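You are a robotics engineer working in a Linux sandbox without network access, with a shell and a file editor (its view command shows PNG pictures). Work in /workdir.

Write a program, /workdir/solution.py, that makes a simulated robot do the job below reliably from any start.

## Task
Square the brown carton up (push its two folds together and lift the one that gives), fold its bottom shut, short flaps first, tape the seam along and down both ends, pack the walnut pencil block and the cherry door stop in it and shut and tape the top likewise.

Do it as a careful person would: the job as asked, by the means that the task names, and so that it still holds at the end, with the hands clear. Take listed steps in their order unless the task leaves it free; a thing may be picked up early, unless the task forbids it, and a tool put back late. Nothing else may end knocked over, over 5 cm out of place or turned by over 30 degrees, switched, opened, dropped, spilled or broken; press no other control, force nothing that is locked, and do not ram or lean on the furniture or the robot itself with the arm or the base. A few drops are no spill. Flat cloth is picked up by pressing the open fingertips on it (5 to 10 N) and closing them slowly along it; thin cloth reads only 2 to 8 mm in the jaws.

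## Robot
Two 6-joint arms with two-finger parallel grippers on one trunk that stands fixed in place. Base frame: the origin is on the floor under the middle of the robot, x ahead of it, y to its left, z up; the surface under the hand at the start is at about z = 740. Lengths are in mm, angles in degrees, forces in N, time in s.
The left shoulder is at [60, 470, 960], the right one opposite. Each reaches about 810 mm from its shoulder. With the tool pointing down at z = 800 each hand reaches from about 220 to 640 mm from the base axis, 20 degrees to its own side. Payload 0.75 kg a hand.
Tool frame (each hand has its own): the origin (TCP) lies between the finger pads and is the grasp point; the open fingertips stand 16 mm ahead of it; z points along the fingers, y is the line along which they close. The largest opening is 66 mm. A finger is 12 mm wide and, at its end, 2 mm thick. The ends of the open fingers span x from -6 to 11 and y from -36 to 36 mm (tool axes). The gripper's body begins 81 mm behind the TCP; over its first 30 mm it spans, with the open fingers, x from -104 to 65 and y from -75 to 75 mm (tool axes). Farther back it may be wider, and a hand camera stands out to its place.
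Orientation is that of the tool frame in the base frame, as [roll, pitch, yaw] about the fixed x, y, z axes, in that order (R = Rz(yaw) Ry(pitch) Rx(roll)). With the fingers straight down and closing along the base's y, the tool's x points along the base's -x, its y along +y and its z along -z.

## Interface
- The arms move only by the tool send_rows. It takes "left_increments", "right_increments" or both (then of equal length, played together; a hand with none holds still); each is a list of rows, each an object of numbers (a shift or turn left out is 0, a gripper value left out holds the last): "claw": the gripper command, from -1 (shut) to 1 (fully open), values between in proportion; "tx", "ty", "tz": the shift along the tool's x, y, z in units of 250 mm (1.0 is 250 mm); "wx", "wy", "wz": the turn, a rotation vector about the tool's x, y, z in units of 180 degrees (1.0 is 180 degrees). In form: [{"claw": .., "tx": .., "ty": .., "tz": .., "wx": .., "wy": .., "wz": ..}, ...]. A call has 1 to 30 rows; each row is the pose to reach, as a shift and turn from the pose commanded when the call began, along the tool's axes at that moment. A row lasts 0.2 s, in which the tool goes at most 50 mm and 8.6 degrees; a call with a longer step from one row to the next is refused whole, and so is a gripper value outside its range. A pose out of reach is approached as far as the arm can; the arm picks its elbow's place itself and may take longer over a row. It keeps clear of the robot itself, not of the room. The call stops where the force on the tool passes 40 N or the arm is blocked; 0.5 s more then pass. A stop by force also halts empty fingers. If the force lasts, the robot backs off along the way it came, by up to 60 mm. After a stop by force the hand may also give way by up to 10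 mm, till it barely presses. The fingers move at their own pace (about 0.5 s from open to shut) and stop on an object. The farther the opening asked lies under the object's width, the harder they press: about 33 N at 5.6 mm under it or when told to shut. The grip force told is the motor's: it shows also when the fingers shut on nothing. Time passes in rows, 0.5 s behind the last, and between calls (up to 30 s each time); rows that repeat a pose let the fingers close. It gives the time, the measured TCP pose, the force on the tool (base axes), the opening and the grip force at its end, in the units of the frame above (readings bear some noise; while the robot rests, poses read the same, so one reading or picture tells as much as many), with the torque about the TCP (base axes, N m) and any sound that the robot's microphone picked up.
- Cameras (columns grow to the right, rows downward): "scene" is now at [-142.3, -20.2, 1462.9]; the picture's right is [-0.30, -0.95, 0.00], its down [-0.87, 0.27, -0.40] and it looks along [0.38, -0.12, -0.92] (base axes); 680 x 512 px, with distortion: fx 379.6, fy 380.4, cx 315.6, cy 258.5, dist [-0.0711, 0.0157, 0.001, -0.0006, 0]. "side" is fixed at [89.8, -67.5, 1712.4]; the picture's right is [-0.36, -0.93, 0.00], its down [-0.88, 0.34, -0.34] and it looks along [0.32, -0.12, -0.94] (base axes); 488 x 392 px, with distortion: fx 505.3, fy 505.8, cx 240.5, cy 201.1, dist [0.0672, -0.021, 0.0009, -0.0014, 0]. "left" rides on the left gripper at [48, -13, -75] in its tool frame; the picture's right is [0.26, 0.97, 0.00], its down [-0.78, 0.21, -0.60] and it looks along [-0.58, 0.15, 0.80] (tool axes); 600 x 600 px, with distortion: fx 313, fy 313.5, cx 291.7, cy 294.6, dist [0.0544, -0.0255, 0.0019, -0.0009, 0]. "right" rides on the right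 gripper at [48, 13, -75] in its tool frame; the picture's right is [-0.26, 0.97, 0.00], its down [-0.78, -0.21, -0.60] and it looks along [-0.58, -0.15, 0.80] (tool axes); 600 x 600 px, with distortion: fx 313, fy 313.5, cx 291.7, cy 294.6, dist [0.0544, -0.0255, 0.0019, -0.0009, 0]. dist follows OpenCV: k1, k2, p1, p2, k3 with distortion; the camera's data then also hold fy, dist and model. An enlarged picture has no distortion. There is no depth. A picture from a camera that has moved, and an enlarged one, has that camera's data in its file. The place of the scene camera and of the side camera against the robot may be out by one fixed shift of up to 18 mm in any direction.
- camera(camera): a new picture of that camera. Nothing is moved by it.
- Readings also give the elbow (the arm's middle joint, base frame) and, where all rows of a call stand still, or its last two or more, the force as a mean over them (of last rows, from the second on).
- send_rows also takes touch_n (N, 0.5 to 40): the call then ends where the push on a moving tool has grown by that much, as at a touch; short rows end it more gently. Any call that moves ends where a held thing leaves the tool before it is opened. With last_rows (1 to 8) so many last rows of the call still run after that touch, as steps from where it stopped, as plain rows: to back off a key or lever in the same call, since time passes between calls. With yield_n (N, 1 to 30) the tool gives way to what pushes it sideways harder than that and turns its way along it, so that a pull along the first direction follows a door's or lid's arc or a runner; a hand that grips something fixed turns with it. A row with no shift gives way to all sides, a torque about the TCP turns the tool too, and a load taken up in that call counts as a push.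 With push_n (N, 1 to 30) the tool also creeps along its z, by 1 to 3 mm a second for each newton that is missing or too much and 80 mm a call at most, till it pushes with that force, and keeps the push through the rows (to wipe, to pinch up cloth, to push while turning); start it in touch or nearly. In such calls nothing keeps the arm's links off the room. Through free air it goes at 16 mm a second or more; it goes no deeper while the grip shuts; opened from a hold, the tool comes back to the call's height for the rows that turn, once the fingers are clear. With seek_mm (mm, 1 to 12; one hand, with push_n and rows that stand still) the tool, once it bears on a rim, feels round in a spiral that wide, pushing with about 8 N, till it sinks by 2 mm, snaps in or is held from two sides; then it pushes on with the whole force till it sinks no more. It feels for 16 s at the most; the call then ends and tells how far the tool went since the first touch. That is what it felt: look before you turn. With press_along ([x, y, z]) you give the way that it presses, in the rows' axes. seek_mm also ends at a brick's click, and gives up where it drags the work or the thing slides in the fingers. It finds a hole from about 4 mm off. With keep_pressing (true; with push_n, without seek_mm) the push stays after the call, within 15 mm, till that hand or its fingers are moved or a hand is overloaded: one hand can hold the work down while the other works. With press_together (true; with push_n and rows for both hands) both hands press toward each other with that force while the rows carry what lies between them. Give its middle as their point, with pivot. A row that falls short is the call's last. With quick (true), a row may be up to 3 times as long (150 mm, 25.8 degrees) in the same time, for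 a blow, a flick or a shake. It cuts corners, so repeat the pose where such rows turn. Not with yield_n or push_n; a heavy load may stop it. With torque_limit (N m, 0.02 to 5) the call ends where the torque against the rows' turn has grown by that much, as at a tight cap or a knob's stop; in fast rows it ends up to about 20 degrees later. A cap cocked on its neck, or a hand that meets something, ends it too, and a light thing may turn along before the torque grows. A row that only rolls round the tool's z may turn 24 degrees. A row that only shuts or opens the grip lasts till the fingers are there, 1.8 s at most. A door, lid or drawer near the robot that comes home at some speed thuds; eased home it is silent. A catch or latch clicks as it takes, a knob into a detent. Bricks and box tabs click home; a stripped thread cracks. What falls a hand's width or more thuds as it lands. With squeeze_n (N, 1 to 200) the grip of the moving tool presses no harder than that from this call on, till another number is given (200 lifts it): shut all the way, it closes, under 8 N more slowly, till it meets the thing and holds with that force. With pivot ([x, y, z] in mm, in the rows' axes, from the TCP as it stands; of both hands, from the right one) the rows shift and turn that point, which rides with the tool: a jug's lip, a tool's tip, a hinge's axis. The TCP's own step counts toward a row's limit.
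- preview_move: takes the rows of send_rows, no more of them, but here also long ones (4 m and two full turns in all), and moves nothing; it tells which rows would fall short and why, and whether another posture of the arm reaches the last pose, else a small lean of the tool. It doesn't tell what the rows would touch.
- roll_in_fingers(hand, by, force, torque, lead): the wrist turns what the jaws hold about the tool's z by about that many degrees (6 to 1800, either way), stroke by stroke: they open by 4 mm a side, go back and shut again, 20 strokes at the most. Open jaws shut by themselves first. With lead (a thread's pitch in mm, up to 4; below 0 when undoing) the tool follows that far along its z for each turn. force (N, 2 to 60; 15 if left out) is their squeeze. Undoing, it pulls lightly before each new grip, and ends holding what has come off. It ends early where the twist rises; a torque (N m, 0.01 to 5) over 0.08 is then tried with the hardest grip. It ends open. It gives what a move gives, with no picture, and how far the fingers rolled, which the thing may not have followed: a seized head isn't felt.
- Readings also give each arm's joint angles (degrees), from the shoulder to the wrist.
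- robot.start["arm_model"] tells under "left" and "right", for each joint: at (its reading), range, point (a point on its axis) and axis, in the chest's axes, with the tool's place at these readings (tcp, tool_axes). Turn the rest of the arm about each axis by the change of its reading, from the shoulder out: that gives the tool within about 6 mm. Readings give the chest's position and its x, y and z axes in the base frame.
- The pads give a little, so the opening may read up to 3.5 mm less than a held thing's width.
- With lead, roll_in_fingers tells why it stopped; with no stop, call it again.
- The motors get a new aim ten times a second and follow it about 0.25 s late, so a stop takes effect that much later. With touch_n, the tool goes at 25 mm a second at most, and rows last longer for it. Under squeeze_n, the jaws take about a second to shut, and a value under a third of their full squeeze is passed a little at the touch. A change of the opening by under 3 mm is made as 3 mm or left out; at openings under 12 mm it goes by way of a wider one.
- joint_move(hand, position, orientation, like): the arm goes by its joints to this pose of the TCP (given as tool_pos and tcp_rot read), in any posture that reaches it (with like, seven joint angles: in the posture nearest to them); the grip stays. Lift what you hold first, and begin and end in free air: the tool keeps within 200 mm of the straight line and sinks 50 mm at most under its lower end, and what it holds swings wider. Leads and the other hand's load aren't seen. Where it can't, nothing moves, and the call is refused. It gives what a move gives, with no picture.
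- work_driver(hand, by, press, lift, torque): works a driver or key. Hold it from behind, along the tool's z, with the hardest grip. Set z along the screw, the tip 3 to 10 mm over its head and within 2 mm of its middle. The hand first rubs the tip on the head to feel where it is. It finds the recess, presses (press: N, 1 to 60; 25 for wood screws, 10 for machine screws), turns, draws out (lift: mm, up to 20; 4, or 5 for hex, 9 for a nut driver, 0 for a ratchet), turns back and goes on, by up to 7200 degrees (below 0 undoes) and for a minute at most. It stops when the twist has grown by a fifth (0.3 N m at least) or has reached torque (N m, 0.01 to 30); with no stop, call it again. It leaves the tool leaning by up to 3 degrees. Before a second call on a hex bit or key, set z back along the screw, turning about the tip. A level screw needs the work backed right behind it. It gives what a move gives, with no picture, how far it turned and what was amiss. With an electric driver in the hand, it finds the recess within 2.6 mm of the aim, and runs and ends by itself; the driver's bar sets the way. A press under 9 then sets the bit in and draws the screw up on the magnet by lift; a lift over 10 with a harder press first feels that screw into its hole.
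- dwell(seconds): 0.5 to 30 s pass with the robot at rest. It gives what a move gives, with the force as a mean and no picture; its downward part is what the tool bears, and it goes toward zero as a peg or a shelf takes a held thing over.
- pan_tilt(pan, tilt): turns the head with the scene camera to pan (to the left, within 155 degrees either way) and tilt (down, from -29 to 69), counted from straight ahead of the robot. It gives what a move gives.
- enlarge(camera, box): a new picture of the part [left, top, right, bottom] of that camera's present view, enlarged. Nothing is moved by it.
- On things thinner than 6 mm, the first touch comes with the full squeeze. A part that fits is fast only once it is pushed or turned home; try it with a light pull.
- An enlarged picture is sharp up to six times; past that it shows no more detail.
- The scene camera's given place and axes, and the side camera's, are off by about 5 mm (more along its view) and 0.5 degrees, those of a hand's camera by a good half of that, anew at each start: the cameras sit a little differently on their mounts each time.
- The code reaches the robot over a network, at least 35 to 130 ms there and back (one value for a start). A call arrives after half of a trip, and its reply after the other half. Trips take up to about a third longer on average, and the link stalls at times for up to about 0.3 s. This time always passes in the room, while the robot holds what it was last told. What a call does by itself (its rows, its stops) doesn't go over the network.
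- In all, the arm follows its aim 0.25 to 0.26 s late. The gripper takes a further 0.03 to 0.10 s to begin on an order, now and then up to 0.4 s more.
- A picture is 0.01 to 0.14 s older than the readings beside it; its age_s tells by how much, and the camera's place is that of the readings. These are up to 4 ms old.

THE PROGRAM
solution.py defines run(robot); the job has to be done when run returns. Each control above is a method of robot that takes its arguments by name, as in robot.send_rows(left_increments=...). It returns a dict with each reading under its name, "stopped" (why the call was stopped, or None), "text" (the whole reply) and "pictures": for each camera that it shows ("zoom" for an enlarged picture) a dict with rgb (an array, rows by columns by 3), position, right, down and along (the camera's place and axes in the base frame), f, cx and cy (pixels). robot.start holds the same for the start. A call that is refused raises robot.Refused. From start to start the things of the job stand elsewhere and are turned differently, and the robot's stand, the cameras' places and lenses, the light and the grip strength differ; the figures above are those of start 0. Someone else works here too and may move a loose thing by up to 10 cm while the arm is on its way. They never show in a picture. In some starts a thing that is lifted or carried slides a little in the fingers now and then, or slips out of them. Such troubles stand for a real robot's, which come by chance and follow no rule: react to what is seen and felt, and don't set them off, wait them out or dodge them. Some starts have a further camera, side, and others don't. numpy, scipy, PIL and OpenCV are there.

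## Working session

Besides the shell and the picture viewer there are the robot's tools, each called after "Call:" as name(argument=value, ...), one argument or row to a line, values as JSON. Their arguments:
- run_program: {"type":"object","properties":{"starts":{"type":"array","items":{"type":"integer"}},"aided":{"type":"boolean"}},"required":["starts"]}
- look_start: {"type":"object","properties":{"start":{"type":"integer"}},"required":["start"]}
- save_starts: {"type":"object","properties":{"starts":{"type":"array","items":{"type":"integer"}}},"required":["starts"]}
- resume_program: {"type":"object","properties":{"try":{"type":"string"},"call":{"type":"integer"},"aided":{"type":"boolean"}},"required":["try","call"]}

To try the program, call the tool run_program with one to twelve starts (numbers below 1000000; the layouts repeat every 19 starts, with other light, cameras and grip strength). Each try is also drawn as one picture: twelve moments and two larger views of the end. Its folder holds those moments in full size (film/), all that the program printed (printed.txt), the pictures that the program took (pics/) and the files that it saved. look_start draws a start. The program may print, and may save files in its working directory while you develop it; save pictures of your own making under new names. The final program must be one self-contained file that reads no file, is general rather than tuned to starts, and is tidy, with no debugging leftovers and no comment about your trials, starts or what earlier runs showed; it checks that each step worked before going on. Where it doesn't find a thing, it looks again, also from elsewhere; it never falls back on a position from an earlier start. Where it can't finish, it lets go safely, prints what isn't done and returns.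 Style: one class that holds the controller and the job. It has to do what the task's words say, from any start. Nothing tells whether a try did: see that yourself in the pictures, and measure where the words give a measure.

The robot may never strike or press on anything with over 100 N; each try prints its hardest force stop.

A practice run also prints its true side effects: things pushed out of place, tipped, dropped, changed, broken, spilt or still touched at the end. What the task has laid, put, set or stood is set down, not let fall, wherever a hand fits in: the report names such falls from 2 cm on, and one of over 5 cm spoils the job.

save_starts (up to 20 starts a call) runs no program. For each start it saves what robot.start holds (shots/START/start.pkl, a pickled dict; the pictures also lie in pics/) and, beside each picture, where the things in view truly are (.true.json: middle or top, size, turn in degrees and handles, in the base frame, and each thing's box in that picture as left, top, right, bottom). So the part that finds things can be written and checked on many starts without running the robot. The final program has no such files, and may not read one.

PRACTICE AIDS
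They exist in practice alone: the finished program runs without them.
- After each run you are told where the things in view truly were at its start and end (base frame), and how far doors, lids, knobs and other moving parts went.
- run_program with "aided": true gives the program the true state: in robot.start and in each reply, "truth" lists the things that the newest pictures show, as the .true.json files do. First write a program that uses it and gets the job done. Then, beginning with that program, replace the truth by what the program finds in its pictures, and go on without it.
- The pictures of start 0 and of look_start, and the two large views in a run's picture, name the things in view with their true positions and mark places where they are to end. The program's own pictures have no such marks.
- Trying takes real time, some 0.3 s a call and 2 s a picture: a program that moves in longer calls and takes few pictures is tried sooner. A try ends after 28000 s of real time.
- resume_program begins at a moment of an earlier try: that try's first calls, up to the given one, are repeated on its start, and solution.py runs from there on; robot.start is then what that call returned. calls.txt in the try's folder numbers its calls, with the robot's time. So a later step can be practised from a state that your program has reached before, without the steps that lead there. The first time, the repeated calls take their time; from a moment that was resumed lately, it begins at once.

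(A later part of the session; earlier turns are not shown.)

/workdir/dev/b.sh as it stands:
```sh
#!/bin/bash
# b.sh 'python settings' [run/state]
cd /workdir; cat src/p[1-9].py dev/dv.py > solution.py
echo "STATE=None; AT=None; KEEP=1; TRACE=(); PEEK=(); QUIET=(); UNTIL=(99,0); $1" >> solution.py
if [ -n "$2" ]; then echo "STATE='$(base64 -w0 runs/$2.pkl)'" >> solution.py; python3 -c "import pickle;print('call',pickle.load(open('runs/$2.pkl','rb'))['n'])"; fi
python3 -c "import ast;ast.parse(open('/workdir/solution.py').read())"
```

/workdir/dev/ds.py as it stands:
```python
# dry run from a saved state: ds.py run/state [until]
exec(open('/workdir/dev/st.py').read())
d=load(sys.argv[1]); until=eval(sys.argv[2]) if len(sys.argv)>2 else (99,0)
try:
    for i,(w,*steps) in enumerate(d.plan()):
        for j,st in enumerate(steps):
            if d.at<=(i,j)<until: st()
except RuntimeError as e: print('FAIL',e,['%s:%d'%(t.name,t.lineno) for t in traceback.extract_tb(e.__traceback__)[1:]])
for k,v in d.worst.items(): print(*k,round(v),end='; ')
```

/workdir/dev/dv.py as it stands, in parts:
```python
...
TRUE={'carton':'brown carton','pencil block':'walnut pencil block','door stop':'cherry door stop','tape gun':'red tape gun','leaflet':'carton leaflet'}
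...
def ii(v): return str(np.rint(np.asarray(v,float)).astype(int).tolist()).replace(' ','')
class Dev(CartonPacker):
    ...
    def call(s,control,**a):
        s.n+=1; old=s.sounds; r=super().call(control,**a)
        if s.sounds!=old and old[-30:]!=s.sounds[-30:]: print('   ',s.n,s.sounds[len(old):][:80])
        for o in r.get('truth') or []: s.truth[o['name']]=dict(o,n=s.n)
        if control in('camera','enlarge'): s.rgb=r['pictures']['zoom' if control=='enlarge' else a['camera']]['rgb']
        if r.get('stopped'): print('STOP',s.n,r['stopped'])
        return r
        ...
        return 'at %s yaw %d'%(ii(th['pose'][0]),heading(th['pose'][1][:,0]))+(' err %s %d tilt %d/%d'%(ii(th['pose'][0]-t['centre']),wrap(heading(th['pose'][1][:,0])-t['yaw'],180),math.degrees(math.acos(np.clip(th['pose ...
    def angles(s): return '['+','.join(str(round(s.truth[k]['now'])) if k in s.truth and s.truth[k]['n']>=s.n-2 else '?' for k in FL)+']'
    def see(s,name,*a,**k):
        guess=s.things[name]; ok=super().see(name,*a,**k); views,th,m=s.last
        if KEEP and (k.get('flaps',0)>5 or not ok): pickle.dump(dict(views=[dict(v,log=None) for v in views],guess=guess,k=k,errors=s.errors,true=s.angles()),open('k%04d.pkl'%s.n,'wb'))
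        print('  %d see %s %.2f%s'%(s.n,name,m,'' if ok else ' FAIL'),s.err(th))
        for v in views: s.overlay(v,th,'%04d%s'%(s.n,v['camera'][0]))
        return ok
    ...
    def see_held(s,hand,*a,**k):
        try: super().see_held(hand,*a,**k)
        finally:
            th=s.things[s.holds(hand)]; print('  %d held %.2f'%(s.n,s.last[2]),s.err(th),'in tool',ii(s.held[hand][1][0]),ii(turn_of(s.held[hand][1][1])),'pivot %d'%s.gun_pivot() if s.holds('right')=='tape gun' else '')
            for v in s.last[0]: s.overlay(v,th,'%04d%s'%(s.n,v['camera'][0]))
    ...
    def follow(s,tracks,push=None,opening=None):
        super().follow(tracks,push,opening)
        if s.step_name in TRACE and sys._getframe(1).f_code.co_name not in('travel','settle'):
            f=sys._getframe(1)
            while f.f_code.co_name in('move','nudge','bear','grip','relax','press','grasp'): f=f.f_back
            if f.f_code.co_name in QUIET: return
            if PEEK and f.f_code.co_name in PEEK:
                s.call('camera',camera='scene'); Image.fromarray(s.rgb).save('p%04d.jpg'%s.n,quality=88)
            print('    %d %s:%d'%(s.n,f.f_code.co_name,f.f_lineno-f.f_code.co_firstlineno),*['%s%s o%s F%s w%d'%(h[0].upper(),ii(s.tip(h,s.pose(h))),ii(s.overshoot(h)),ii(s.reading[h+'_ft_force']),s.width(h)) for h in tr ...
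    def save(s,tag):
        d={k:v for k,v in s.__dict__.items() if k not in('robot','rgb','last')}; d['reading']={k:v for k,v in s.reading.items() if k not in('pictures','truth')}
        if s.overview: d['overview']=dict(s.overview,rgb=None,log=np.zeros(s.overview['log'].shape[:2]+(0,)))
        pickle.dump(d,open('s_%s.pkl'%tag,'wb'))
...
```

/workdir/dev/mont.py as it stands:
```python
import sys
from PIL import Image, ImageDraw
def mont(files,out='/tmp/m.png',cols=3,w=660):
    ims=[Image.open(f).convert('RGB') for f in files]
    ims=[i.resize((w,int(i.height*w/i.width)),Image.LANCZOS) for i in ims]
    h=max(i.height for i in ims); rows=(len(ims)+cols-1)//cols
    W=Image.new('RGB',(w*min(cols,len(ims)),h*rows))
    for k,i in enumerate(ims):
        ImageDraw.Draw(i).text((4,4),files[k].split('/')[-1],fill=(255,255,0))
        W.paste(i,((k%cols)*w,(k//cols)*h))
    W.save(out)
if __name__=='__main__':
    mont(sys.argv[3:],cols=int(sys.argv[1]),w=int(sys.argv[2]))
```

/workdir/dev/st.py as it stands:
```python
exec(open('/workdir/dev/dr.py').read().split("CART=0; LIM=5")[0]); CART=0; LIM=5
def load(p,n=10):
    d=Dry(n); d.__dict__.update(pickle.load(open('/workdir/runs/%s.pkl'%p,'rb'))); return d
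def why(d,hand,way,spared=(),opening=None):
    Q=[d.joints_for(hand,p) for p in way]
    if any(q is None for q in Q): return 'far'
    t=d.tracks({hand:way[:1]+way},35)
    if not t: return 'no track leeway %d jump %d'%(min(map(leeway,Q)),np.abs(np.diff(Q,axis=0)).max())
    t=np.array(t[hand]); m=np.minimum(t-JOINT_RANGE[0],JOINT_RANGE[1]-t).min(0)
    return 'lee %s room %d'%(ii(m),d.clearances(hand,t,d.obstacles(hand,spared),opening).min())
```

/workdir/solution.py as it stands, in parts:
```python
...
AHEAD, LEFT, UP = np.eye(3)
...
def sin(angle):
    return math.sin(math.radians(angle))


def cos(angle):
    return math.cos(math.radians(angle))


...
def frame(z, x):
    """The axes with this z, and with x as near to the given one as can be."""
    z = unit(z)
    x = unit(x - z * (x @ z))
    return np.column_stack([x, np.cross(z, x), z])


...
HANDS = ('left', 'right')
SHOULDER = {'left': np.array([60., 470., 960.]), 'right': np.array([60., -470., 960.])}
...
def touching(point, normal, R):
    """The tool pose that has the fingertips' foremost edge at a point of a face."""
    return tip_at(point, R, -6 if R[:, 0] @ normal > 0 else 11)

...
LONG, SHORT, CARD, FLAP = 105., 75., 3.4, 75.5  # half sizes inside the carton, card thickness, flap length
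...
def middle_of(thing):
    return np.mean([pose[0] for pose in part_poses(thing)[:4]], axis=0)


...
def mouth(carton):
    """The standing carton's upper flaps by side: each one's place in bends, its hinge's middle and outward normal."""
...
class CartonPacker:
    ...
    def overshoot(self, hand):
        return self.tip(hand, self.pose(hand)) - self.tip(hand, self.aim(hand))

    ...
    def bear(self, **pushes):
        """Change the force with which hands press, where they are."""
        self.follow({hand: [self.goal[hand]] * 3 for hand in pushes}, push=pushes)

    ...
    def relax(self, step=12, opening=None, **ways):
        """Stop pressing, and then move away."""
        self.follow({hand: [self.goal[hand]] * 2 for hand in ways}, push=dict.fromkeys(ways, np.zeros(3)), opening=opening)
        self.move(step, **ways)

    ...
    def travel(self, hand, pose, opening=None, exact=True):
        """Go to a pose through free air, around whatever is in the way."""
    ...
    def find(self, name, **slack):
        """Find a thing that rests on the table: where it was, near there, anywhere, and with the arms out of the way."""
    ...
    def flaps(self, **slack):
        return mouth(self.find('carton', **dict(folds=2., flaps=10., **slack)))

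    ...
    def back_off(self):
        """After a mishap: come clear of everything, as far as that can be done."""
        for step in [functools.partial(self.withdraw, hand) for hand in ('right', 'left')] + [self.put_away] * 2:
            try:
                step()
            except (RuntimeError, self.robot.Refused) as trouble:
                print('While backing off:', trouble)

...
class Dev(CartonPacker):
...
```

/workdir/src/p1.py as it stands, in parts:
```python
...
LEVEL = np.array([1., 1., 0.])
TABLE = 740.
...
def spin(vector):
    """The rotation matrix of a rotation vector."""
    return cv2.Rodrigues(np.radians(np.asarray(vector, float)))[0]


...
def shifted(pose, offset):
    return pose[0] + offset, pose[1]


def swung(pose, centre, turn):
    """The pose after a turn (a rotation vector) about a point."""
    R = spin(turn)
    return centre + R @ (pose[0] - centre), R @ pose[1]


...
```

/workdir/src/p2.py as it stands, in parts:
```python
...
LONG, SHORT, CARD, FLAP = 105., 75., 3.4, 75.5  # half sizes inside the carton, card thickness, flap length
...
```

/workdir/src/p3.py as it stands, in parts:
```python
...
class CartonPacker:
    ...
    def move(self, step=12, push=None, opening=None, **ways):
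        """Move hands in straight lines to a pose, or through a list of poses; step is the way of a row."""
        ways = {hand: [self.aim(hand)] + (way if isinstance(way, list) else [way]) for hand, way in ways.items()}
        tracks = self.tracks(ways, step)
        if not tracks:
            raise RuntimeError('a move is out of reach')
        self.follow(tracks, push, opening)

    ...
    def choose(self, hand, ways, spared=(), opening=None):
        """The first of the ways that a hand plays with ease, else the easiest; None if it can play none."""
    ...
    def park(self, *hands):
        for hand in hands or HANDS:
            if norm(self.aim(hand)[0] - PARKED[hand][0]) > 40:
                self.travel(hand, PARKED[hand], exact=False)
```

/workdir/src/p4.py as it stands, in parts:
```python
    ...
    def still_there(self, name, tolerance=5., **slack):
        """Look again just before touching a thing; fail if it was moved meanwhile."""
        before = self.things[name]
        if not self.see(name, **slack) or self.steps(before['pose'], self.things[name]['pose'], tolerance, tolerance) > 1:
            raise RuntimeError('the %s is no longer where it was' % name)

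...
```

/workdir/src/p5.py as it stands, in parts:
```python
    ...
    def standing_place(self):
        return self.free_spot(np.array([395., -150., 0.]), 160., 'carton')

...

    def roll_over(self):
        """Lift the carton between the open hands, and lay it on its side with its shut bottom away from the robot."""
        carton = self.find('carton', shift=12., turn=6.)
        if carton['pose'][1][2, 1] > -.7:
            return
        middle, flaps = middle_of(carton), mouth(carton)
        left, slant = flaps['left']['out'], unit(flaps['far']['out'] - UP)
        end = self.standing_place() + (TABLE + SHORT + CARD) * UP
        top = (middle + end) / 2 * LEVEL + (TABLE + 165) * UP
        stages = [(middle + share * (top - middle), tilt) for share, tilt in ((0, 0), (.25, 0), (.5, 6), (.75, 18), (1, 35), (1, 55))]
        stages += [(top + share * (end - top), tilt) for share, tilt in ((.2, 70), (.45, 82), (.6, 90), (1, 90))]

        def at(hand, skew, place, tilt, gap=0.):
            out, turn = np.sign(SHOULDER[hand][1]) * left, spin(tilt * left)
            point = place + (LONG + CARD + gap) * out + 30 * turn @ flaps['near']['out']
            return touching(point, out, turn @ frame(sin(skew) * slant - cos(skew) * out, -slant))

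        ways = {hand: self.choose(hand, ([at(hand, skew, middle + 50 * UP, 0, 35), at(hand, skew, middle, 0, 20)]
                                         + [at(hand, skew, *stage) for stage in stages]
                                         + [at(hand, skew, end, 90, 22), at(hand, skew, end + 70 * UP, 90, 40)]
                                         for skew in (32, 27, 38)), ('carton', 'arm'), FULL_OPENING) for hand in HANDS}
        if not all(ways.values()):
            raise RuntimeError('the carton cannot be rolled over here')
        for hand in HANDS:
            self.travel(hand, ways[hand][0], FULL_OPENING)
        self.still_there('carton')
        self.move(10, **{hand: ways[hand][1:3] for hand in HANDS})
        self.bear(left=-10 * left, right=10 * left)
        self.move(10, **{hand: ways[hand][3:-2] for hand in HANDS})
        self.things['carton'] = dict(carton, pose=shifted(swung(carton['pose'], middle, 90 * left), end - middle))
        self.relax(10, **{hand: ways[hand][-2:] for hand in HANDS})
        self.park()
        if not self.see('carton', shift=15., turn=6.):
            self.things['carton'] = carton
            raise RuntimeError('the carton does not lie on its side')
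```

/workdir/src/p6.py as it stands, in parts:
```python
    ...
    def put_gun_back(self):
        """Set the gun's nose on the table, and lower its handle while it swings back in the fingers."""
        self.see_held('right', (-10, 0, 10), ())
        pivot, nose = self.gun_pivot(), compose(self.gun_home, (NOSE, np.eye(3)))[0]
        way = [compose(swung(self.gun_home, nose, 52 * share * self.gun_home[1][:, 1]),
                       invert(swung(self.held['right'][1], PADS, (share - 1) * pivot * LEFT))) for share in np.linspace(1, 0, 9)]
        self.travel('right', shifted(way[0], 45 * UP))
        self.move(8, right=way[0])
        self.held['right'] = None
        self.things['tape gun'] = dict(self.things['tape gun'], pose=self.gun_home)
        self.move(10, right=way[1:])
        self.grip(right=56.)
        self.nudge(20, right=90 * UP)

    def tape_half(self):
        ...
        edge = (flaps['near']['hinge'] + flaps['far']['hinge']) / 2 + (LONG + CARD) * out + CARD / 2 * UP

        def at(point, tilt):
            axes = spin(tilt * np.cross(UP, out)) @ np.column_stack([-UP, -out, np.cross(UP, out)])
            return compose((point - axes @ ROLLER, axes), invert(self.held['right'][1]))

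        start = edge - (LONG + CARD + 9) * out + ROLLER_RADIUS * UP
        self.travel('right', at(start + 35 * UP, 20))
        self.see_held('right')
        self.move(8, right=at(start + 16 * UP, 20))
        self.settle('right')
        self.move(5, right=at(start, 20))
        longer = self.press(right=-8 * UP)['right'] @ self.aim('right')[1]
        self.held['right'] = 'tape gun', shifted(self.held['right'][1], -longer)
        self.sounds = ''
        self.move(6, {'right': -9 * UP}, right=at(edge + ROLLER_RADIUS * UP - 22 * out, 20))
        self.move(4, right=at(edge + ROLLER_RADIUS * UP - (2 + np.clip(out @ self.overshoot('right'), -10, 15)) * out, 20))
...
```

```bash
cd /workdir; python3 - <<'E'
p=open('dev/dv.py').read()
p=p.replace("    def save(s,tag):","""    def move(s,step=12,push=None,opening=None,**ways):
        if sys._getframe(1).f_code.co_name in SPLIT and all(isinstance(w,list) for w in ways.values()):
            for k in range(max(map(len,ways.values()))):
                super().move(step,push,opening,**{h:w[k] for h,w in ways.items()})
        else: super().move(step,push,opening,**ways)
    def save(s,tag):""")
p=p.replace("s.call('camera',camera='scene'); Image.fromarray(s.rgb).save('p%04d.jpg'%s.n,quality=88)","s.call('enlarge',camera='scene',box=BOX); Image.fromarray(s.rgb).save('p%04d.jpg'%s.n,quality=88)")
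p=p.replace("s.angles() if PEEK and f.f_code.co_name in PEEK else '')","s.brief() if PEEK and f.f_code.co_name in PEEK else '')")
p=p.replace("    def angles(s):","""    def brief(s):
        if not WATCH: return s.angles()
        return ' '.join('%s y%d t%d'%(ii(t['centre']),t['yaw'],t.get('tilt',0)) for w in WATCH for t in [s.truth.get(TRUE.get(w,w))] if t and t['n']>=s.n)
    def angles(s):""")
open('dev/dv.py','w').write(p)
p=open('src/p6.py').read()
p=p.replace("self.see_held('right', (-10, 0, 10), ())","self.see_held('right')")
open('src/p6.py','w').write(p)
E
sed -i 's/AT=None;/AT=None; SPLIT=(); WATCH=(); BOX=[150,110,460,343];/' dev/b.sh
dev/b.sh "TRACE=('roll_over',); PEEK=SPLIT=('roll_over',); WATCH=('carton',); UNTIL=(11,1)" 071_start10/s_11_0
```

```text
call 555
```

Call:
resume_program(
  try="071_start10",
  call=555,
  aided=true,
)

```text
start 10: the program ran to its end; ended at 1059 s after 28 calls; force stops 1, the hardest at 41 N; side effects: order right is still touched; order left is still touched; picture: runs/072_start10/film.png
truly, at the start (base frame, mm): brown carton middle [396.0, -148.0, 742.0], turned -96.0 degrees; walnut pencil block middle [483.0, 112.0, 759.0], turned 60.0 degrees; brown carton inside top [351.0, -143.0, 818.0], turned -96.0 degrees; cherry door stop middle [347.0, 109.0, 757.0], turned 14.0 degrees; brown carton back wall middle [381.0, -297.0, 751.0], turned to 178.0 degrees (shut 90.0, open 0.0); brown carton left wall middle [399.0, -118.0, 748.0], turned to 2.0 degrees (shut 90.0, open 0.0); brown carton left bottom flap middle [314.0, -109.0, 748.0], turned to 0.0 degrees (shut 90.0, open 0.0); brown carton back bottom flap middle [293.0, -288.0, 751.0], turned to 0.0 degrees (shut 90.0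, open 0.0); brown carton front bottom flap middle [307.0, -139.0, 742.0], turned to 0.0 degrees (shut 90.0, open 0.0); brown carton back top flap middle [469.0, -306.0, 751.0], turned to 0.0 degrees (shut 90.0, open 0.0); brown carton left top flap middle [483.0, -126.0, 748.0], turned to 0.0 degrees (shut 90.0, open 0.0); brown carton front top flap middle [484.0, -156.0, 742.0], turned to 0.0 degrees (shut 90.0, open 0.0); carton leaflet middle [714.0, -190.0, 873.0], turned -99.0 degrees; red tape gun middle [428.0, -499.0, 769.0], turned -1.0 degrees; blue buffing cloth middle [601.0, 355.0, 758.0], its own corners [[492.0, 326.0, 741.0], [600.0, 352.0, 741.0], [721.0, 422.0, 741.0], [624.0, 291.0, 741.0]], 26% lying open
truly, at the end (base frame, mm): brown carton middle [489.0, -143.0, 866.0], turned 96.0 degrees; walnut pencil block middle [483.0, 112.0, 759.0], turned 60.0 degrees; brown carton inside top [413.0, -151.0, 911.0], turned 96.0 degrees; cherry door stop middle [347.0, 109.0, 757.0], turned 14.0 degrees; brown carton right bottom flap middle [405.0, -82.0, 913.0], turned to 90.0 degrees (shut 90.0, open 0.0); brown carton left bottom flap middle [421.0, -218.0, 913.0], turned to 90.0 degrees (shut 90.0, open 0.0); brown carton right wall middle [401.0, -44.0, 866.0], turned to 88.7 degrees (shut 90.0, open 0.0); brown carton left wall middle [424.0, -256.0, 866.0], turned to 88.7 degrees (shut 90.0, open 0.0); brown carton back bottom flap middle [374.0, -152.0, 917.0], turned to 90.3 degrees (shut 90.0, open 0.0); brown carton front bottom flap middle [451.0, -147.0, 917.0], turned to 90.3 degrees (shut 90.0, open 0.0); brown carton right top flap middle [401.0, -43.0, 781.0], turned to -1.5 degrees (shut 90.0, open 0.0); brown carton left top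 flap middle [424.0, -255.0, 781.0], turned to 1.4 degrees (shut 90.0, open 0.0); brown carton back wall middle [336.0, -156.0, 866.0], turned to 91.3 degrees (shut 90.0, open 0.0); brown carton back top flap middle [337.0, -156.0, 778.0], turned to 1.1 degrees (shut 90.0, open 0.0); brown carton front top flap middle [486.0, -144.0, 778.0], turned to 5.1 degrees (shut 90.0, open 0.0); red tape gun middle [436.0, -499.0, 769.0], turned -1.0 degrees
truly, parts that move: brown carton back wall turns from 90 (shut) to 0 (open) degrees: 178 at the start, 91.3 to 178 on the way, 91.3 at the end; brown carton left wall turns from 90 (shut) to 0 (open) degrees: 2 at the start, 2 to 88.7 on the way, 88.7 at the end; brown carton left bottom flap turns from 90 (shut) to 0 (open) degrees: 0 at the start, 0 to 90 on the way, 90 at the end; brown carton back bottom flap turns from 90 (shut) to 0 (open) degrees: 0 at the start, 0 to 90.3 on the way, 90.3 at the end; brown carton front bottom flap turns from 90 (shut) to 0 (open) degrees: 0 at the start, 0 to 90.3 on the way, 90.3 at the end; brown carton back top flap turns from 90 (shut) to 0 (open) degrees: 0 at the start, 0 to 1.1 on the way, 1.1 at the end; brown carton left top flap turns from 90 (shut) to 0 (open) degrees: 0 at the start, 0 to 1.4 on the way, 1.4 at the end; brown carton front top flap turns from 90 (shut) to 0 (open) degrees: 0 at the start, 0 to 17.1 on the way, 5.1 at the end
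== 11_0 roll_over call 555 t 1026 cpu 0
  556 see carton 0.73 at [400,-145,866] yaw 96 bends [89,93,91,90,111,2,1,0,0] true [89,90,90,90,90,1,1,0,0] err [9,1,1] [8,1,0]
  563 see carton 0.72 at [400,-145,866] yaw 96 bends [89,93,91,90,111,2,1,0,0] true [89,90,90,90,90,1,1,0,0] err [9,1,1] [8,1,0]
    565 roll_over:26 L[366,-15,862] o[1,0,3] F[-1,2,0] w66 R[389,-282,861] o[-1,1,0] F[1,0,1] w65 [468,-139,866] y96 t90
    567 roll_over:26 L[368,-35,862] o[1,1,2] F[-1,3,1] w66 R[386,-262,859] o[-1,1,-1] F[1,0,0] w65 [468,-139,866] y96 t90
    569 roll_over:27 L[369,-36,862] o[3,-1,3] F[-3,13,1] w66 R[386,-263,859] o[-1,0,-2] F[1,-11,0] w65 [469,-139,866] y97 t90
    571 roll_over:28 L[370,-36,869] o[4,0,0] F[1,10,-4] w66 R[386,-263,870] o[-1,1,0] F[3,-11,-2] w65 [469,-139,866] y97 t90
    573 roll_over:28 L[367,-36,882] o[2,0,1] F[-2,10,-3] w66 R[386,-263,882] o[0,1,0] F[1,-10,-2] w65 [469,-140,866] y97 t90
    575 roll_over:28 L[363,-39,896] o[0,-2,0] F[-1,9,-4] w66 R[384,-263,898] o[-1,1,0] F[1,-8,-2] w65 [469,-141,866] y97 t90
    577 roll_over:28 L[363,-39,913] o[-1,-2,1] F[-1,9,-3] w66 R[386,-264,915] o[0,1,1] F[-2,-10,1] w65 [468,-139,867] y97 t89
    579 roll_over:28 L[369,-39,924] o[1,-2,5] F[-2,11,1] w66 R[389,-262,924] o[0,3,2] F[-2,-7,0] w66 [466,-140,865] y96 t80
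    581 roll_over:28 L[375,-39,923] o[3,-2,16] F[-6,16,10] w64 R[398,-262,921] o[4,3,13] F[-5,-11,15] w63 [477,-139,862] y97 t86
STOP 582 stopped in row 3 (right hand): the force on the tool passed its limit at 41 N (the readings are from after the stop); the commanded pose is now the measured one
    ~~~~~~~~~~~~~~^^^^^^^^^^^^^^^^^^^^^
  File "solution.py", line 687, in follow
    self.play({hand: self.commands(hand, track + track[-1:] * (count - len(track)), push[hand]) for hand, track in tracks.items()})
    ~~~~~~~~~^^^^^^^^^^^^^^^^^^^^^^^^^^^^^^^^^^^^^^^^^^^^^^^^^^^^^^^^^^^^^^^^^^^^^^^^^^^^^^^^^^^^^^^^^^^^^^^^^^^^^^^^^^^^^^^^^^^^^^
  File "solution.py", line 707, in play
    raise RuntimeError('a move was stopped: ' + stopped)
RuntimeError: a move was stopped: stopped in row 3 (right hand): the force on the tool passed its limit at 41 N (the readings are from after the stop); the commanded pose is now the measured one

[89,90,90,90,90,6,1,1,-2]
```

```bash
cd /workdir; sed -i 's/self.bear(left=-10 \* left, right=10 \* left)/self.bear(left=-20 * left, right=20 * left)/' src/p5.py
dev/b.sh "TRACE=('roll_over','pack'); SPLIT=('roll_over',); PEEK=('roll_over',); WATCH=('carton',); UNTIL=(12,0)" 071_start10/s_11_0
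```

```text
call 555
```

Call:
resume_program(
  try="071_start10",
  call=555,
  aided=true,
)

```text
start 10: the program ran to its end; ended at 1060 s after 29 calls; force stops 1, the hardest at 40 N; side effects: order right bottom is still touched; order front bottom is still touched; picture: runs/073_start10/film.png
truly, at the start (base frame, mm): brown carton middle [396.0, -148.0, 742.0], turned -96.0 degrees; walnut pencil block middle [483.0, 112.0, 759.0], turned 60.0 degrees; brown carton inside top [351.0, -143.0, 818.0], turned -96.0 degrees; cherry door stop middle [347.0, 109.0, 757.0], turned 14.0 degrees; brown carton back wall middle [381.0, -297.0, 751.0], turned to 178.0 degrees (shut 90.0, open 0.0); brown carton left wall middle [399.0, -118.0, 748.0], turned to 2.0 degrees (shut 90.0, open 0.0); brown carton left bottom flap middle [314.0, -109.0, 748.0], turned to 0.0 degrees (shut 90.0, open 0.0); brown carton back bottom flap middle [293.0, -288.0, 751.0], turned to 0.0 degrees (shut 90.0, open 0.0); brown carton front bottom flap middle [307.0, -139.0, 742.0], turned to 0.0 degrees (shut 90.0, open 0.0); brown carton back top flap middle [469.0, -306.0, 751.0], turned to 0.0 degrees (shut 90.0, open 0.0); brown carton left top flap middle [483.0, -126.0, 748.0], turned to 0.0 degrees (shut 90.0, open 0.0); brown carton front top flap middle [484.0, -156.0, 742.0], turned to 0.0 degrees (shut 90.0, open 0.0); carton leaflet middle [714.0, -190.0, 873.0], turned -99.0 degrees; red tape gun middle [428.0, -499.0, 769.0], turned -1.0 degrees; blue buffing cloth middle [601.0, 355.0, 758.0], its own corners [[492.0, 326.0, 741.0], [600.0, 352.0, 741.0], [721.0, 422.0, 741.0], [624.0, 291.0, 741.0]], 26% lying open
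truly, at the end (base frame, mm): brown carton middle [485.0, -134.0, 865.0], turned 102.0 degrees; walnut pencil block middle [483.0, 112.0, 759.0], turned 60.0 degrees; brown carton inside top [411.0, -151.0, 910.0], turned 102.0 degrees; cherry door stop middle [347.0, 109.0, 757.0], turned 14.0 degrees; brown carton right bottom flap middle [395.0, -82.0, 912.0], turned to 90.7 degrees (shut 90.0, open 0.0); brown carton left bottom flap middle [426.0, -216.0, 912.0], turned to 90.0 degrees (shut 90.0, open 0.0); brown carton left wall middle [433.0, -254.0, 866.0], turned to 88.7 degrees (shut 90.0, open 0.0); brown carton right wall middle [387.0, -45.0, 866.0], turned to 88.7 degrees (shut 90.0, open 0.0); brown carton back bottom flap middle [372.0, -156.0, 917.0], turned to 90.3 degrees (shut 90.0, open 0.0); brown carton front bottom flap middle [449.0, -142.0, 916.0], turned to 90.3 degrees (shut 90.0, open 0.0); brown carton back wall middle [335.0, -164.0, 866.0], turned to 91.3 degrees (shut 90.0, open 0.0); brown carton left top flap middle [432.0, -254.0, 781.0], turned to 0.3 degrees (shut 90.0, open 0.0); brown carton right top flap middle [386.0, -45.0, 781.0], turned to -0.2 degrees (shut 90.0, open 0.0); brown carton back top flap middle [333.0, -165.0, 778.0], turned to -1.4 degrees (shut 90.0, open 0.0); red tape gun middle [436.0, -499.0, 769.0], turned -1.0 degrees; carton leaflet middle [714.0, -190.0, 873.0], turned -99.0 degrees
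truly, parts that move: brown carton back wall turns from 90 (shut) to 0 (open) degrees: 178 at the start, 91.3 to 178 on the way, 91.3 at the end; brown carton left wall turns from 90 (shut) to 0 (open) degrees: 2 at the start, 2 to 88.7 on the way, 88.7 at the end; brown carton left bottom flap turns from 90 (shut) to 0 (open) degrees: 0 at the start, 0 to 90 on the way, 90 at the end; brown carton back bottom flap turns from 90 (shut) to 0 (open) degrees: 0 at the start, 0 to 90.3 on the way, 90.3 at the end; brown carton front bottom flap turns from 90 (shut) to 0 (open) degrees: 0 at the start, 0 to 90.3 on the way, 90.3 at the end; brown carton back top flap turns from 90 (shut) to 0 (open) degrees: 0 at the start, -1.7 to 1.1 on the way, -1.4 at the end; brown carton left top flap turns from 90 (shut) to 0 (open) degrees: 0 at the start, 0 to 0.3 on the way, 0.3 at the end; brown carton front top flap turns from 90 (shut) to 0 (open) degrees: 0 at the start, 0 to 0 on the way, 0 at the end
== 11_0 roll_over call 555 t 1026 cpu 0
  556 see carton 0.72 at [400,-145,866] yaw 96 bends [89,93,91,90,111,2,1,0,0] true [89,90,90,90,90,1,1,0,0] err [9,1,1] [8,1,0]
  564 see carton 0.72 at [400,-145,866] yaw 96 bends [89,93,91,90,111,2,1,0,0] true [89,90,90,90,90,?,1,0,0] err [9,1,1] [8,1,0]
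    566 roll_over:26 L[366,-15,860] o[2,0,1] F[-2,2,2] w66 R[390,-282,861] o[1,0,1] F[1,0,0] w65 [468,-139,866] y96 t90
    568 roll_over:26 L[367,-35,860] o[0,0,1] F[-2,2,1] w66 R[388,-262,861] o[0,0,0] F[0,-1,0] w65 [468,-139,866] y96 t90
    570 roll_over:27 L[370,-37,862] o[3,-2,3] F[-4,22,1] w66 R[388,-264,860] o[0,-1,-1] F[3,-19,0] w65 [469,-140,866] y97 t90
    572 roll_over:28 L[370,-37,872] o[4,-1,3] F[-1,18,-3] w66 R[387,-265,871] o[0,-1,1] F[3,-19,-3] w65 [469,-141,866] y97 t90
    574 roll_over:28 L[366,-38,883] o[1,-2,2] F[-3,19,-4] w66 R[387,-265,885] o[2,-1,3] F[2,-18,-3] w65 [469,-141,866] y97 t90
    576 roll_over:28 L[361,-41,896] o[-3,-4,0] F[-3,19,-3] w66 R[385,-265,899] o[1,-1,2] F[2,-18,-3] w65 [470,-141,866] y97 t90
    578 roll_over:28 L[357,-43,914] o[-7,-6,2] F[-3,19,-3] w66 R[388,-266,917] o[3,-1,3] F[0,-18,1] w65 [469,-137,866] y99 t89
    580 roll_over:28 L[369,-41,930] o[0,-4,10] F[-4,20,2] w66 R[397,-263,929] o[7,1,8] F[-1,-16,2] w65 [471,-138,865] y98 t78
    582 roll_over:28 L[367,-48,928] o[-5,-11,21] F[-9,22,12] w64 R[405,-261,921] o[11,3,12] F[2,-15,9] w65 [481,-136,863] y101 t89
STOP 583 stopped in row 3 (left hand): the force on the tool passed its limit at 40 N (the readings are from after the stop); the commanded pose is now the measured one
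    ~~~~~~~~~~~~~~^^^^^^^^^^^^^^^^^^^^^
  File "solution.py", line 687, in follow
    self.play({hand: self.commands(hand, track + track[-1:] * (count - len(track)), push[hand]) for hand, track in tracks.items()})
    ~~~~~~~~~^^^^^^^^^^^^^^^^^^^^^^^^^^^^^^^^^^^^^^^^^^^^^^^^^^^^^^^^^^^^^^^^^^^^^^^^^^^^^^^^^^^^^^^^^^^^^^^^^^^^^^^^^^^^^^^^^^^^^^
  File "solution.py", line 707, in play
    raise RuntimeError('a move was stopped: ' + stopped)
RuntimeError: a move was stopped: stopped in row 3 (left hand): the force on the tool passed its limit at 40 N (the readings are from after the stop); the commanded pose is now the measured one

[89,90,90,90,91,?,-2,0,0]
```

```bash
cd /workdir/runs/073_start10; python3 ../../dev/mont.py 2 680 p0570.jpg p0576.jpg
```

```text
(no output)
```

View /tmp/m.png

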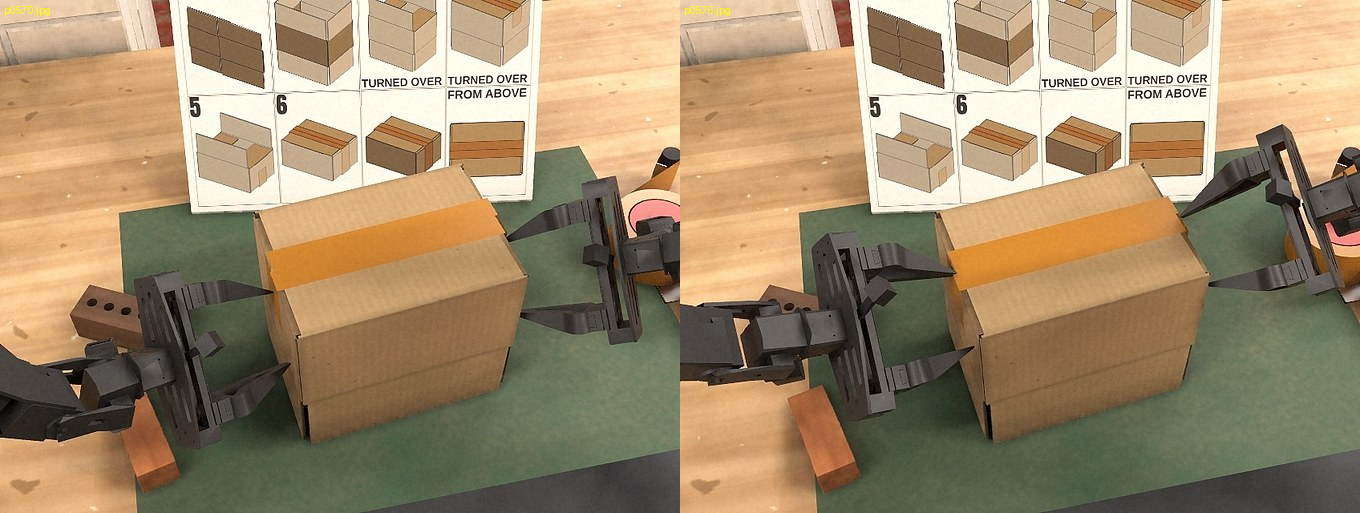

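```bash
cd /workdir; cat > dev/x1.py <<'E'
def run(robot):
    s=Dev(robot); s.step_name='x'
    for tag,near,z,spread,opening,force,skew in (('closed off tape',48,0,45,0,15,32),('closed on tape',0,15,45,0,15,32),('open low',30,-28,80,66,15,32),('closed straight',48,0,45,0,15,15)):
        carton=s.find('carton',shift=12.,turn=6.); middle,flaps=middle_of(carton),mouth(carton); left=flaps['left']['out']
        slant=cos(spread)*flaps['far']['out']-sin(spread)*UP
        def at(hand,gap,up):
            out=np.sign(SHOULDER[hand][1])*left
            return touching(middle+(LONG+CARD+gap)*out+near*flaps['near']['out']+(z+up)*UP,out,frame(sin(skew)*slant-cos(skew)*out,-slant))
        try:
            for h in HANDS: s.travel(h,at(h,25,0),opening)
            s.move(8,**{h:at(h,0,0) for h in HANDS}); s.bear(left=-force*left,right=force*left)
            for up in (0,10,22,0):
                s.move(8,**{h:at(h,0,up) for h in HANDS}); s.call('enlarge',camera='scene',box=BOX)
                print(tag,up,*['%s o%s F%s'%(h[0],ii(s.overshoot(h)),ii(s.reading[h+'_ft_force'])) for h in HANDS],s.brief())
            s.relax(10,**{h:at(h,25,0) for h in HANDS})
        except RuntimeError as e: print(tag,e); s.back_off()
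E
dev/b.sh "WATCH=('carton',)" 071_start10/s_11_0; cat dev/x1.py >> solution.py
```

```text
call 555
```

Call:
resume_program(
  try="071_start10",
  call=555,
  aided=true,
)

```text
start 10: the program ran to its end; ended at 1103 s after 58 calls; force stops 0; side effects: none; picture: runs/074_start10/film.png
truly, at the start (base frame, mm): brown carton middle [396.0, -148.0, 742.0], turned -96.0 degrees; walnut pencil block middle [483.0, 112.0, 759.0], turned 60.0 degrees; brown carton inside top [351.0, -143.0, 818.0], turned -96.0 degrees; cherry door stop middle [347.0, 109.0, 757.0], turned 14.0 degrees; brown carton back wall middle [381.0, -297.0, 751.0], turned to 178.0 degrees (shut 90.0, open 0.0); brown carton left wall middle [399.0, -118.0, 748.0], turned to 2.0 degrees (shut 90.0, open 0.0); brown carton left bottom flap middle [314.0, -109.0, 748.0], turned to 0.0 degrees (shut 90.0, open 0.0); brown carton back bottom flap middle [293.0, -288.0, 751.0], turned to 0.0 degrees (shut 90.0, open 0.0); brown carton front bottom flap middle [307.0, -139.0, 742.0], turned to 0.0 degrees (shut 90.0, open 0.0); brown carton back top flap middle [469.0, -306.0, 751.0], turned to 0.0 degrees (shut 90.0, open 0.0); brown carton left top flap middle [483.0, -126.0, 748.0], turned to 0.0 degrees (shut 90.0, open 0.0); brown carton front top flap middle [484.0, -156.0, 742.0], turned to 0.0 degrees (shut 90.0, open 0.0); carton leaflet middle [714.0, -190.0, 873.0], turned -99.0 degrees; red tape gun middle [428.0, -499.0, 769.0], turned -1.0 degrees; blue buffing cloth middle [601.0, 355.0, 758.0], its own corners [[492.0, 326.0, 741.0], [600.0, 352.0, 741.0], [721.0, 422.0, 741.0], [624.0, 291.0, 741.0]], 26% lying open
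truly, at the end (base frame, mm): brown carton middle [473.0, -145.0, 866.0], turned 95.0 degrees; walnut pencil block middle [483.0, 112.0, 759.0], turned 60.0 degrees; brown carton inside top [396.0, -152.0, 911.0], turned 95.0 degrees; cherry door stop middle [347.0, 109.0, 757.0], turned 14.0 degrees; brown carton right wall middle [387.0, -43.0, 866.0], turned to 88.7 degrees (shut 90.0, open 0.0); brown carton left wall middle [405.0, -256.0, 866.0], turned to 88.7 degrees (shut 90.0, open 0.0); brown carton right top flap middle [388.0, -43.0, 782.0], turned to -0.0 degrees (shut 90.0, open 0.0); brown carton left top flap middle [405.0, -256.0, 782.0], turned to 0.0 degrees (shut 90.0, open 0.0); brown carton left bottom flap middle [402.0, -218.0, 913.0], turned to 90.0 degrees (shut 90.0, open 0.0); brown carton right bottom flap middle [390.0, -82.0, 913.0], turned to 90.0 degrees (shut 90.0, open 0.0); brown carton back wall middle [319.0, -155.0, 866.0], turned to 91.3 degrees (shut 90.0, open 0.0); brown carton back bottom flap middle [358.0, -152.0, 917.0], turned to 90.3 degrees (shut 90.0, open 0.0); brown carton back top flap middle [320.0, -155.0, 778.0], turned to 0.4 degrees (shut 90.0, open 0.0); brown carton front bottom flap middle [435.0, -148.0, 917.0], turned to 90.3 degrees (shut 90.0, open 0.0); red tape gun middle [436.0, -499.0, 769.0], turned -1.0 degrees; carton leaflet middle [714.0, -190.0, 873.0], turned -99.0 degrees
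truly, parts that move: brown carton back wall turns from 90 (shut) to 0 (open) degrees: 178 at the start, 91.3 to 178 on the way, 91.3 at the end; brown carton left wall turns from 90 (shut) to 0 (open) degrees: 2 at the start, 2 to 88.7 on the way, 88.7 at the end; brown carton left bottom flap turns from 90 (shut) to 0 (open) degrees: 0 at the start, 0 to 90 on the way, 90 at the end; brown carton back bottom flap turns from 90 (shut) to 0 (open) degrees: 0 at the start, 0 to 90.3 on the way, 90.3 at the end; brown carton front bottom flap turns from 90 (shut) to 0 (open) degrees: 0 at the start, 0 to 90.3 on the way, 90.3 at the end; brown carton back top flap turns from 90 (shut) to 0 (open) degrees: 0 at the start, 0 to 1.1 on the way, 0.4 at the end; brown carton left top flap turns from 90 (shut) to 0 (open) degrees: 0 at the start, 0 to 0 on the way, 0 at the end; brown carton front top flap turns from 90 (shut) to 0 (open) degrees: 0 at the start, 0 to 0 on the way, 0 at the end
  556 see carton 0.72 at [400,-145,866] yaw 96 bends [89,93,91,90,111,2,1,0,0] true [89,90,90,90,90,1,1,0,0] err [9,1,1] [8,1,0]
closed off tape the left hand cannot reach
  559 see carton 0.72 at [400,-145,866] yaw 96 bends [89,93,91,90,111,2,1,0,0] true [89,?,?,90,90,?,?,0,0] err [9,1,1] [8,1,0]
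closed on tape 0 l o[3,-1,3] F[-3,19,1] r o[-2,-1,-3] F[2,-15,-1] [469,-140,867] y96 t90
closed on tape 10 l o[5,-1,3] F[0,15,-3] r o[-2,-1,-1] F[2,-16,-3] [470,-141,866] y95 t90
closed on tape 22 l o[4,-1,4] F[-1,13,-3] r o[-3,-1,-1] F[2,-14,-2] [470,-141,866] y95 t90
closed on tape 0 l o[5,-1,6] F[-1,16,1] r o[-2,-1,0] F[1,-15,1] [470,-141,867] y95 t90
  577 see carton 0.72 at [402,-146,866] yaw 95 bends [89,93,91,90,111,2,1,1,0] true [89,90,90,90,90,?,1,0,0] err [9,1,1] [8,0,0]
open low 0 l o[2,-1,-1] F[-3,18,1] r o[2,0,2] F[3,-15,-3] [470,-142,866] y95 t90
open low 10 l o[3,-1,-1] F[1,15,-3] r o[0,0,1] F[3,-16,-3] [471,-142,866] y95 t90
open low 22 l o[3,-2,0] F[1,13,-4] r o[0,0,1] F[2,-14,-3] [470,-143,866] y95 t90
open low 0 l o[4,-1,1] F[-3,18,2] r o[-2,-1,0] F[-1,-16,2] [471,-143,866] y95 t90
  595 see carton 0.72 at [402,-148,866] yaw 94 bends [89,93,92,90,111,2,1,1,0] true [89,90,90,90,90,?,1,0,0] err [8,1,1] [8,1,0]
closed straight 0 l o[2,-1,2] F[-4,16,1] r o[1,-1,1] F[2,-15,-4] [472,-146,867] y94 t90
closed straight 10 l o[2,-1,-2] F[1,11,-5] r o[-2,-2,-1] F[3,-13,-4] [471,-148,874] y94 t90
closed straight 22 l o[2,-1,-1] F[0,11,-5] r o[-2,-2,0] F[2,-15,-3] [471,-148,886] y93 t90
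closed straight 0 l o[2,-1,4] F[-3,15,2] r o[1,-2,1] F[-1,-12,2] [472,-146,868] y95 t90
```

```bash
cd /workdir; python3 - <<'E'
p=open('src/p5.py').read()
a=p.index("    def roll_over")
p=p[:a]+'''    def roll_over(self):
        """Lift the carton between the shut fingertips, beside the tape, and lay it on its side with its mouth to the robot."""
        carton = self.find('carton', shift=12., turn=6.)
        if carton['pose'][1][2, 1] > -.7:
            return
        middle, flaps = middle_of(carton), mouth(carton)
        left, end = flaps['left']['out'], self.standing_place() + (TABLE + SHORT + CARD) * UP
        top = (middle + end) / 2 * LEVEL + (TABLE + 165) * UP
        stages = [(middle + share * (top - middle), tilt) for share, tilt in ((0, 0), (.5, 0), (.6, 8), (.8, 18), (1, 35), (1, 55))]
        stages += [(top + share * (end - top), tilt) for share, tilt in ((.2, 70), (.45, 82), (.6, 90), (1, 90))]

        def at(hand, slant, place, tilt, gap=0.):
            out, turn = np.sign(SHOULDER[hand][1]) * left, spin(tilt * left)
            point = place + (LONG + CARD + gap) * out + 48 * turn @ flaps['near']['out']
            return touching(point, out, turn @ frame(slant - out, -slant))

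        def carried(place, tilt):
            return dict(carton, pose=shifted(swung(carton['pose'], middle, tilt * left), place - middle))

        slants = [size * (cos(dip) * flaps['far']['out'] - sin(dip) * UP) for size in (.27, .36, .47) for dip in (45, 30, 60)]
        ways = {hand: self.choose(hand, ([at(hand, slant, middle + 30 * UP, 0, 35), at(hand, slant, middle, 0, 20)]
                                         + [at(hand, slant, *stage) for stage in stages]
                                         + [at(hand, slant, end, 90, 22), at(hand, slant, end + 50 * UP, 90, 40)]
                                         for slant in slants), ('carton', 'arm'), 0) for hand in HANDS}
        if not all(ways.values()):
            raise RuntimeError('the carton cannot be rolled over here')
        for hand in HANDS:
            self.travel(hand, ways[hand][0], 0)
        self.still_there('carton')
        self.move(10, **{hand: ways[hand][1:3] for hand in HANDS})
        self.bear(left=-17 * left, right=17 * left)
        self.move(8, **{hand: ways[hand][3] for hand in HANDS})
        self.things['carton'] = carried(*stages[1])
        if not self.see('carton', resting=False, lift=10., tilt=3.) or middle_of(self.things['carton'])[2] < middle[2] + 8:
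            self.move(8, **{hand: ways[hand][2] for hand in HANDS})
            self.things['carton'] = carton
            raise RuntimeError('the carton does not come up')
        self.move(10, **{hand: ways[hand][4:-2] for hand in HANDS})
        self.things['carton'] = carried(end, 90)
        self.relax(10, **{hand: ways[hand][-2:] for hand in HANDS})
        self.park()
        if not self.see('carton', shift=15., turn=6.):
            raise RuntimeError('the carton does not lie on its side')

'''
open('src/p5.py','w').write(p)
E
python3 dev/ds.py 071_start10/s_11_0 '(12,0)'; echo
dev/b.sh "TRACE=('roll_over','pack'); SPLIT=(); PEEK=('lower_in','set_down','hand_over','pack'); WATCH=('door stop','pencil block'); UNTIL=(13,0)" 071_start10/s_11_0
```

```text
call 555
```

Call:
resume_program(
  try="071_start10",
  call=555,
  aided=true,
)

```text
start 10: the program ran to its end; ended at 1053 s after 15 calls; force stops 0; side effects: order right is still touched; order left is still touched; picture: runs/075_start10/film.png
truly, at the start (base frame, mm): brown carton middle [396.0, -148.0, 742.0], turned -96.0 degrees; walnut pencil block middle [483.0, 112.0, 759.0], turned 60.0 degrees; brown carton inside top [351.0, -143.0, 818.0], turned -96.0 degrees; cherry door stop middle [347.0, 109.0, 757.0], turned 14.0 degrees; brown carton back wall middle [381.0, -297.0, 751.0], turned to 178.0 degrees (shut 90.0, open 0.0); brown carton left wall middle [399.0, -118.0, 748.0], turned to 2.0 degrees (shut 90.0, open 0.0); brown carton left bottom flap middle [314.0, -109.0, 748.0], turned to 0.0 degrees (shut 90.0, open 0.0); brown carton back bottom flap middle [293.0, -288.0, 751.0], turned to 0.0 degrees (shut 90.0, open 0.0); brown carton front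 bottom flap middle [307.0, -139.0, 742.0], turned to 0.0 degrees (shut 90.0, open 0.0); brown carton back top flap middle [469.0, -306.0, 751.0], turned to 0.0 degrees (shut 90.0, open 0.0); brown carton left top flap middle [483.0, -126.0, 748.0], turned to 0.0 degrees (shut 90.0, open 0.0); brown carton front top flap middle [484.0, -156.0, 742.0], turned to 0.0 degrees (shut 90.0, open 0.0); carton leaflet middle [714.0, -190.0, 873.0], turned -99.0 degrees; red tape gun middle [428.0, -499.0, 769.0], turned -1.0 degrees; blue buffing cloth middle [601.0, 355.0, 758.0], its own corners [[492.0, 326.0, 741.0], [600.0, 352.0, 741.0], [721.0, 422.0, 741.0], [624.0, 291.0, 741.0]], 26% lying open
truly, at the end (base frame, mm): brown carton middle [469.0, -143.0, 867.0], turned 96.0 degrees; walnut pencil block middle [483.0, 112.0, 759.0], turned 60.0 degrees; brown carton inside top [392.0, -151.0, 911.0], turned 96.0 degrees; cherry door stop middle [347.0, 109.0, 757.0], turned 14.0 degrees; brown carton right wall middle [381.0, -43.0, 867.0], turned to 88.7 degrees (shut 90.0, open 0.0); brown carton left wall middle [403.0, -255.0, 866.0], turned to 88.7 degrees (shut 90.0, open 0.0); brown carton right bottom flap middle [384.0, -81.0, 913.0], turned to 90.0 degrees (shut 90.0, open 0.0); brown carton left bottom flap middle [400.0, -217.0, 913.0], turned to 90.0 degrees (shut 90.0, open 0.0); brown carton left top flap middle [403.0, -255.0, 782.0], turned to 0.0 degrees (shut 90.0, open 0.0); brown carton right top flap middle [381.0, -43.0, 782.0], turned to -0.0 degrees (shut 90.0, open 0.0); brown carton back wall middle [315.0, -156.0, 867.0], turned to 91.3 degrees (shut 90.0, open 0.0); brown carton back bottom flap middle [353.0, -152.0, 917.0], turned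 to 90.3 degrees (shut 90.0, open 0.0); brown carton back top flap middle [316.0, -156.0, 778.0], turned to 1.1 degrees (shut 90.0, open 0.0); brown carton front bottom flap middle [431.0, -147.0, 917.0], turned to 90.3 degrees (shut 90.0, open 0.0); red tape gun middle [436.0, -499.0, 769.0], turned -1.0 degrees; carton leaflet middle [714.0, -190.0, 873.0], turned -99.0 degrees
truly, parts that move: brown carton back wall turns from 90 (shut) to 0 (open) degrees: 178 at the start, 91.3 to 178 on the way, 91.3 at the end; brown carton left wall turns from 90 (shut) to 0 (open) degrees: 2 at the start, 2 to 88.7 on the way, 88.7 at the end; brown carton left bottom flap turns from 90 (shut) to 0 (open) degrees: 0 at the start, 0 to 90 on the way, 90 at the end; brown carton back bottom flap turns from 90 (shut) to 0 (open) degrees: 0 at the start, 0 to 90.3 on the way, 90.3 at the end; brown carton front bottom flap turns from 90 (shut) to 0 (open) degrees: 0 at the start, 0 to 90.3 on the way, 90.3 at the end; brown carton back top flap turns from 90 (shut) to 0 (open) degrees: 0 at the start, 0 to 1.1 on the way, 1.1 at the end; brown carton left top flap turns from 90 (shut) to 0 (open) degrees: 0 at the start, 0 to 0 on the way, 0 at the end; brown carton front top flap turns from 90 (shut) to 0 (open) degrees: 0 at the start, 0 to 0 on the way, 0 at the end
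== 11_0 roll_over call 555 t 1026 cpu 0
  556 see carton 0.72 at [400,-145,866] yaw 96 bends [89,93,91,90,111,2,1,0,0] true [89,90,90,90,90,1,1,0,0] err [9,1,1] [8,1,0]
  564 see carton 0.72 at [400,-145,866] yaw 96 bends [89,93,91,90,111,2,1,0,0] true [89,90,90,90,90,?,1,0,0] err [9,1,1] [8,1,0]
    565 roll_over:29 L[347,-38,860] o[0,0,2] F[-1,3,1] w0 R[368,-263,859] o[0,-1,1] F[2,0,0] w0 
    566 roll_over:30 L[348,-38,860] o[1,-1,2] F[-4,20,1] w0 R[369,-263,860] o[1,-1,2] F[2,-16,0] w0 
    567 roll_over:31 L[350,-40,880] o[4,-1,3] F[-1,15,-3] w0 R[367,-265,878] o[0,-1,1] F[4,-15,-3] w0 
  568 see carton 0.73 at [400,-148,867] yaw 96 bends [89,93,91,90,111,2,1,0,0] true [89,90,90,90,90,?,1,0,0] err [8,1,2] [8,1,0]
    569 roll_over:34 L[350,-40,865] o[3,-2,8] F[-4,19,1] w0 R[370,-265,859] o[2,-3,1] F[-1,-16,1] w0 
Traceback (most recent call last):
  File "solution.py", line 1860, in go
    try: step()
         ~~~~^^
  File "solution.py", line 1336, in roll_over
    raise RuntimeError('the carton does not come up')
RuntimeError: the carton does not come up

[89,90,90,90,90,?,1,0,0]
```

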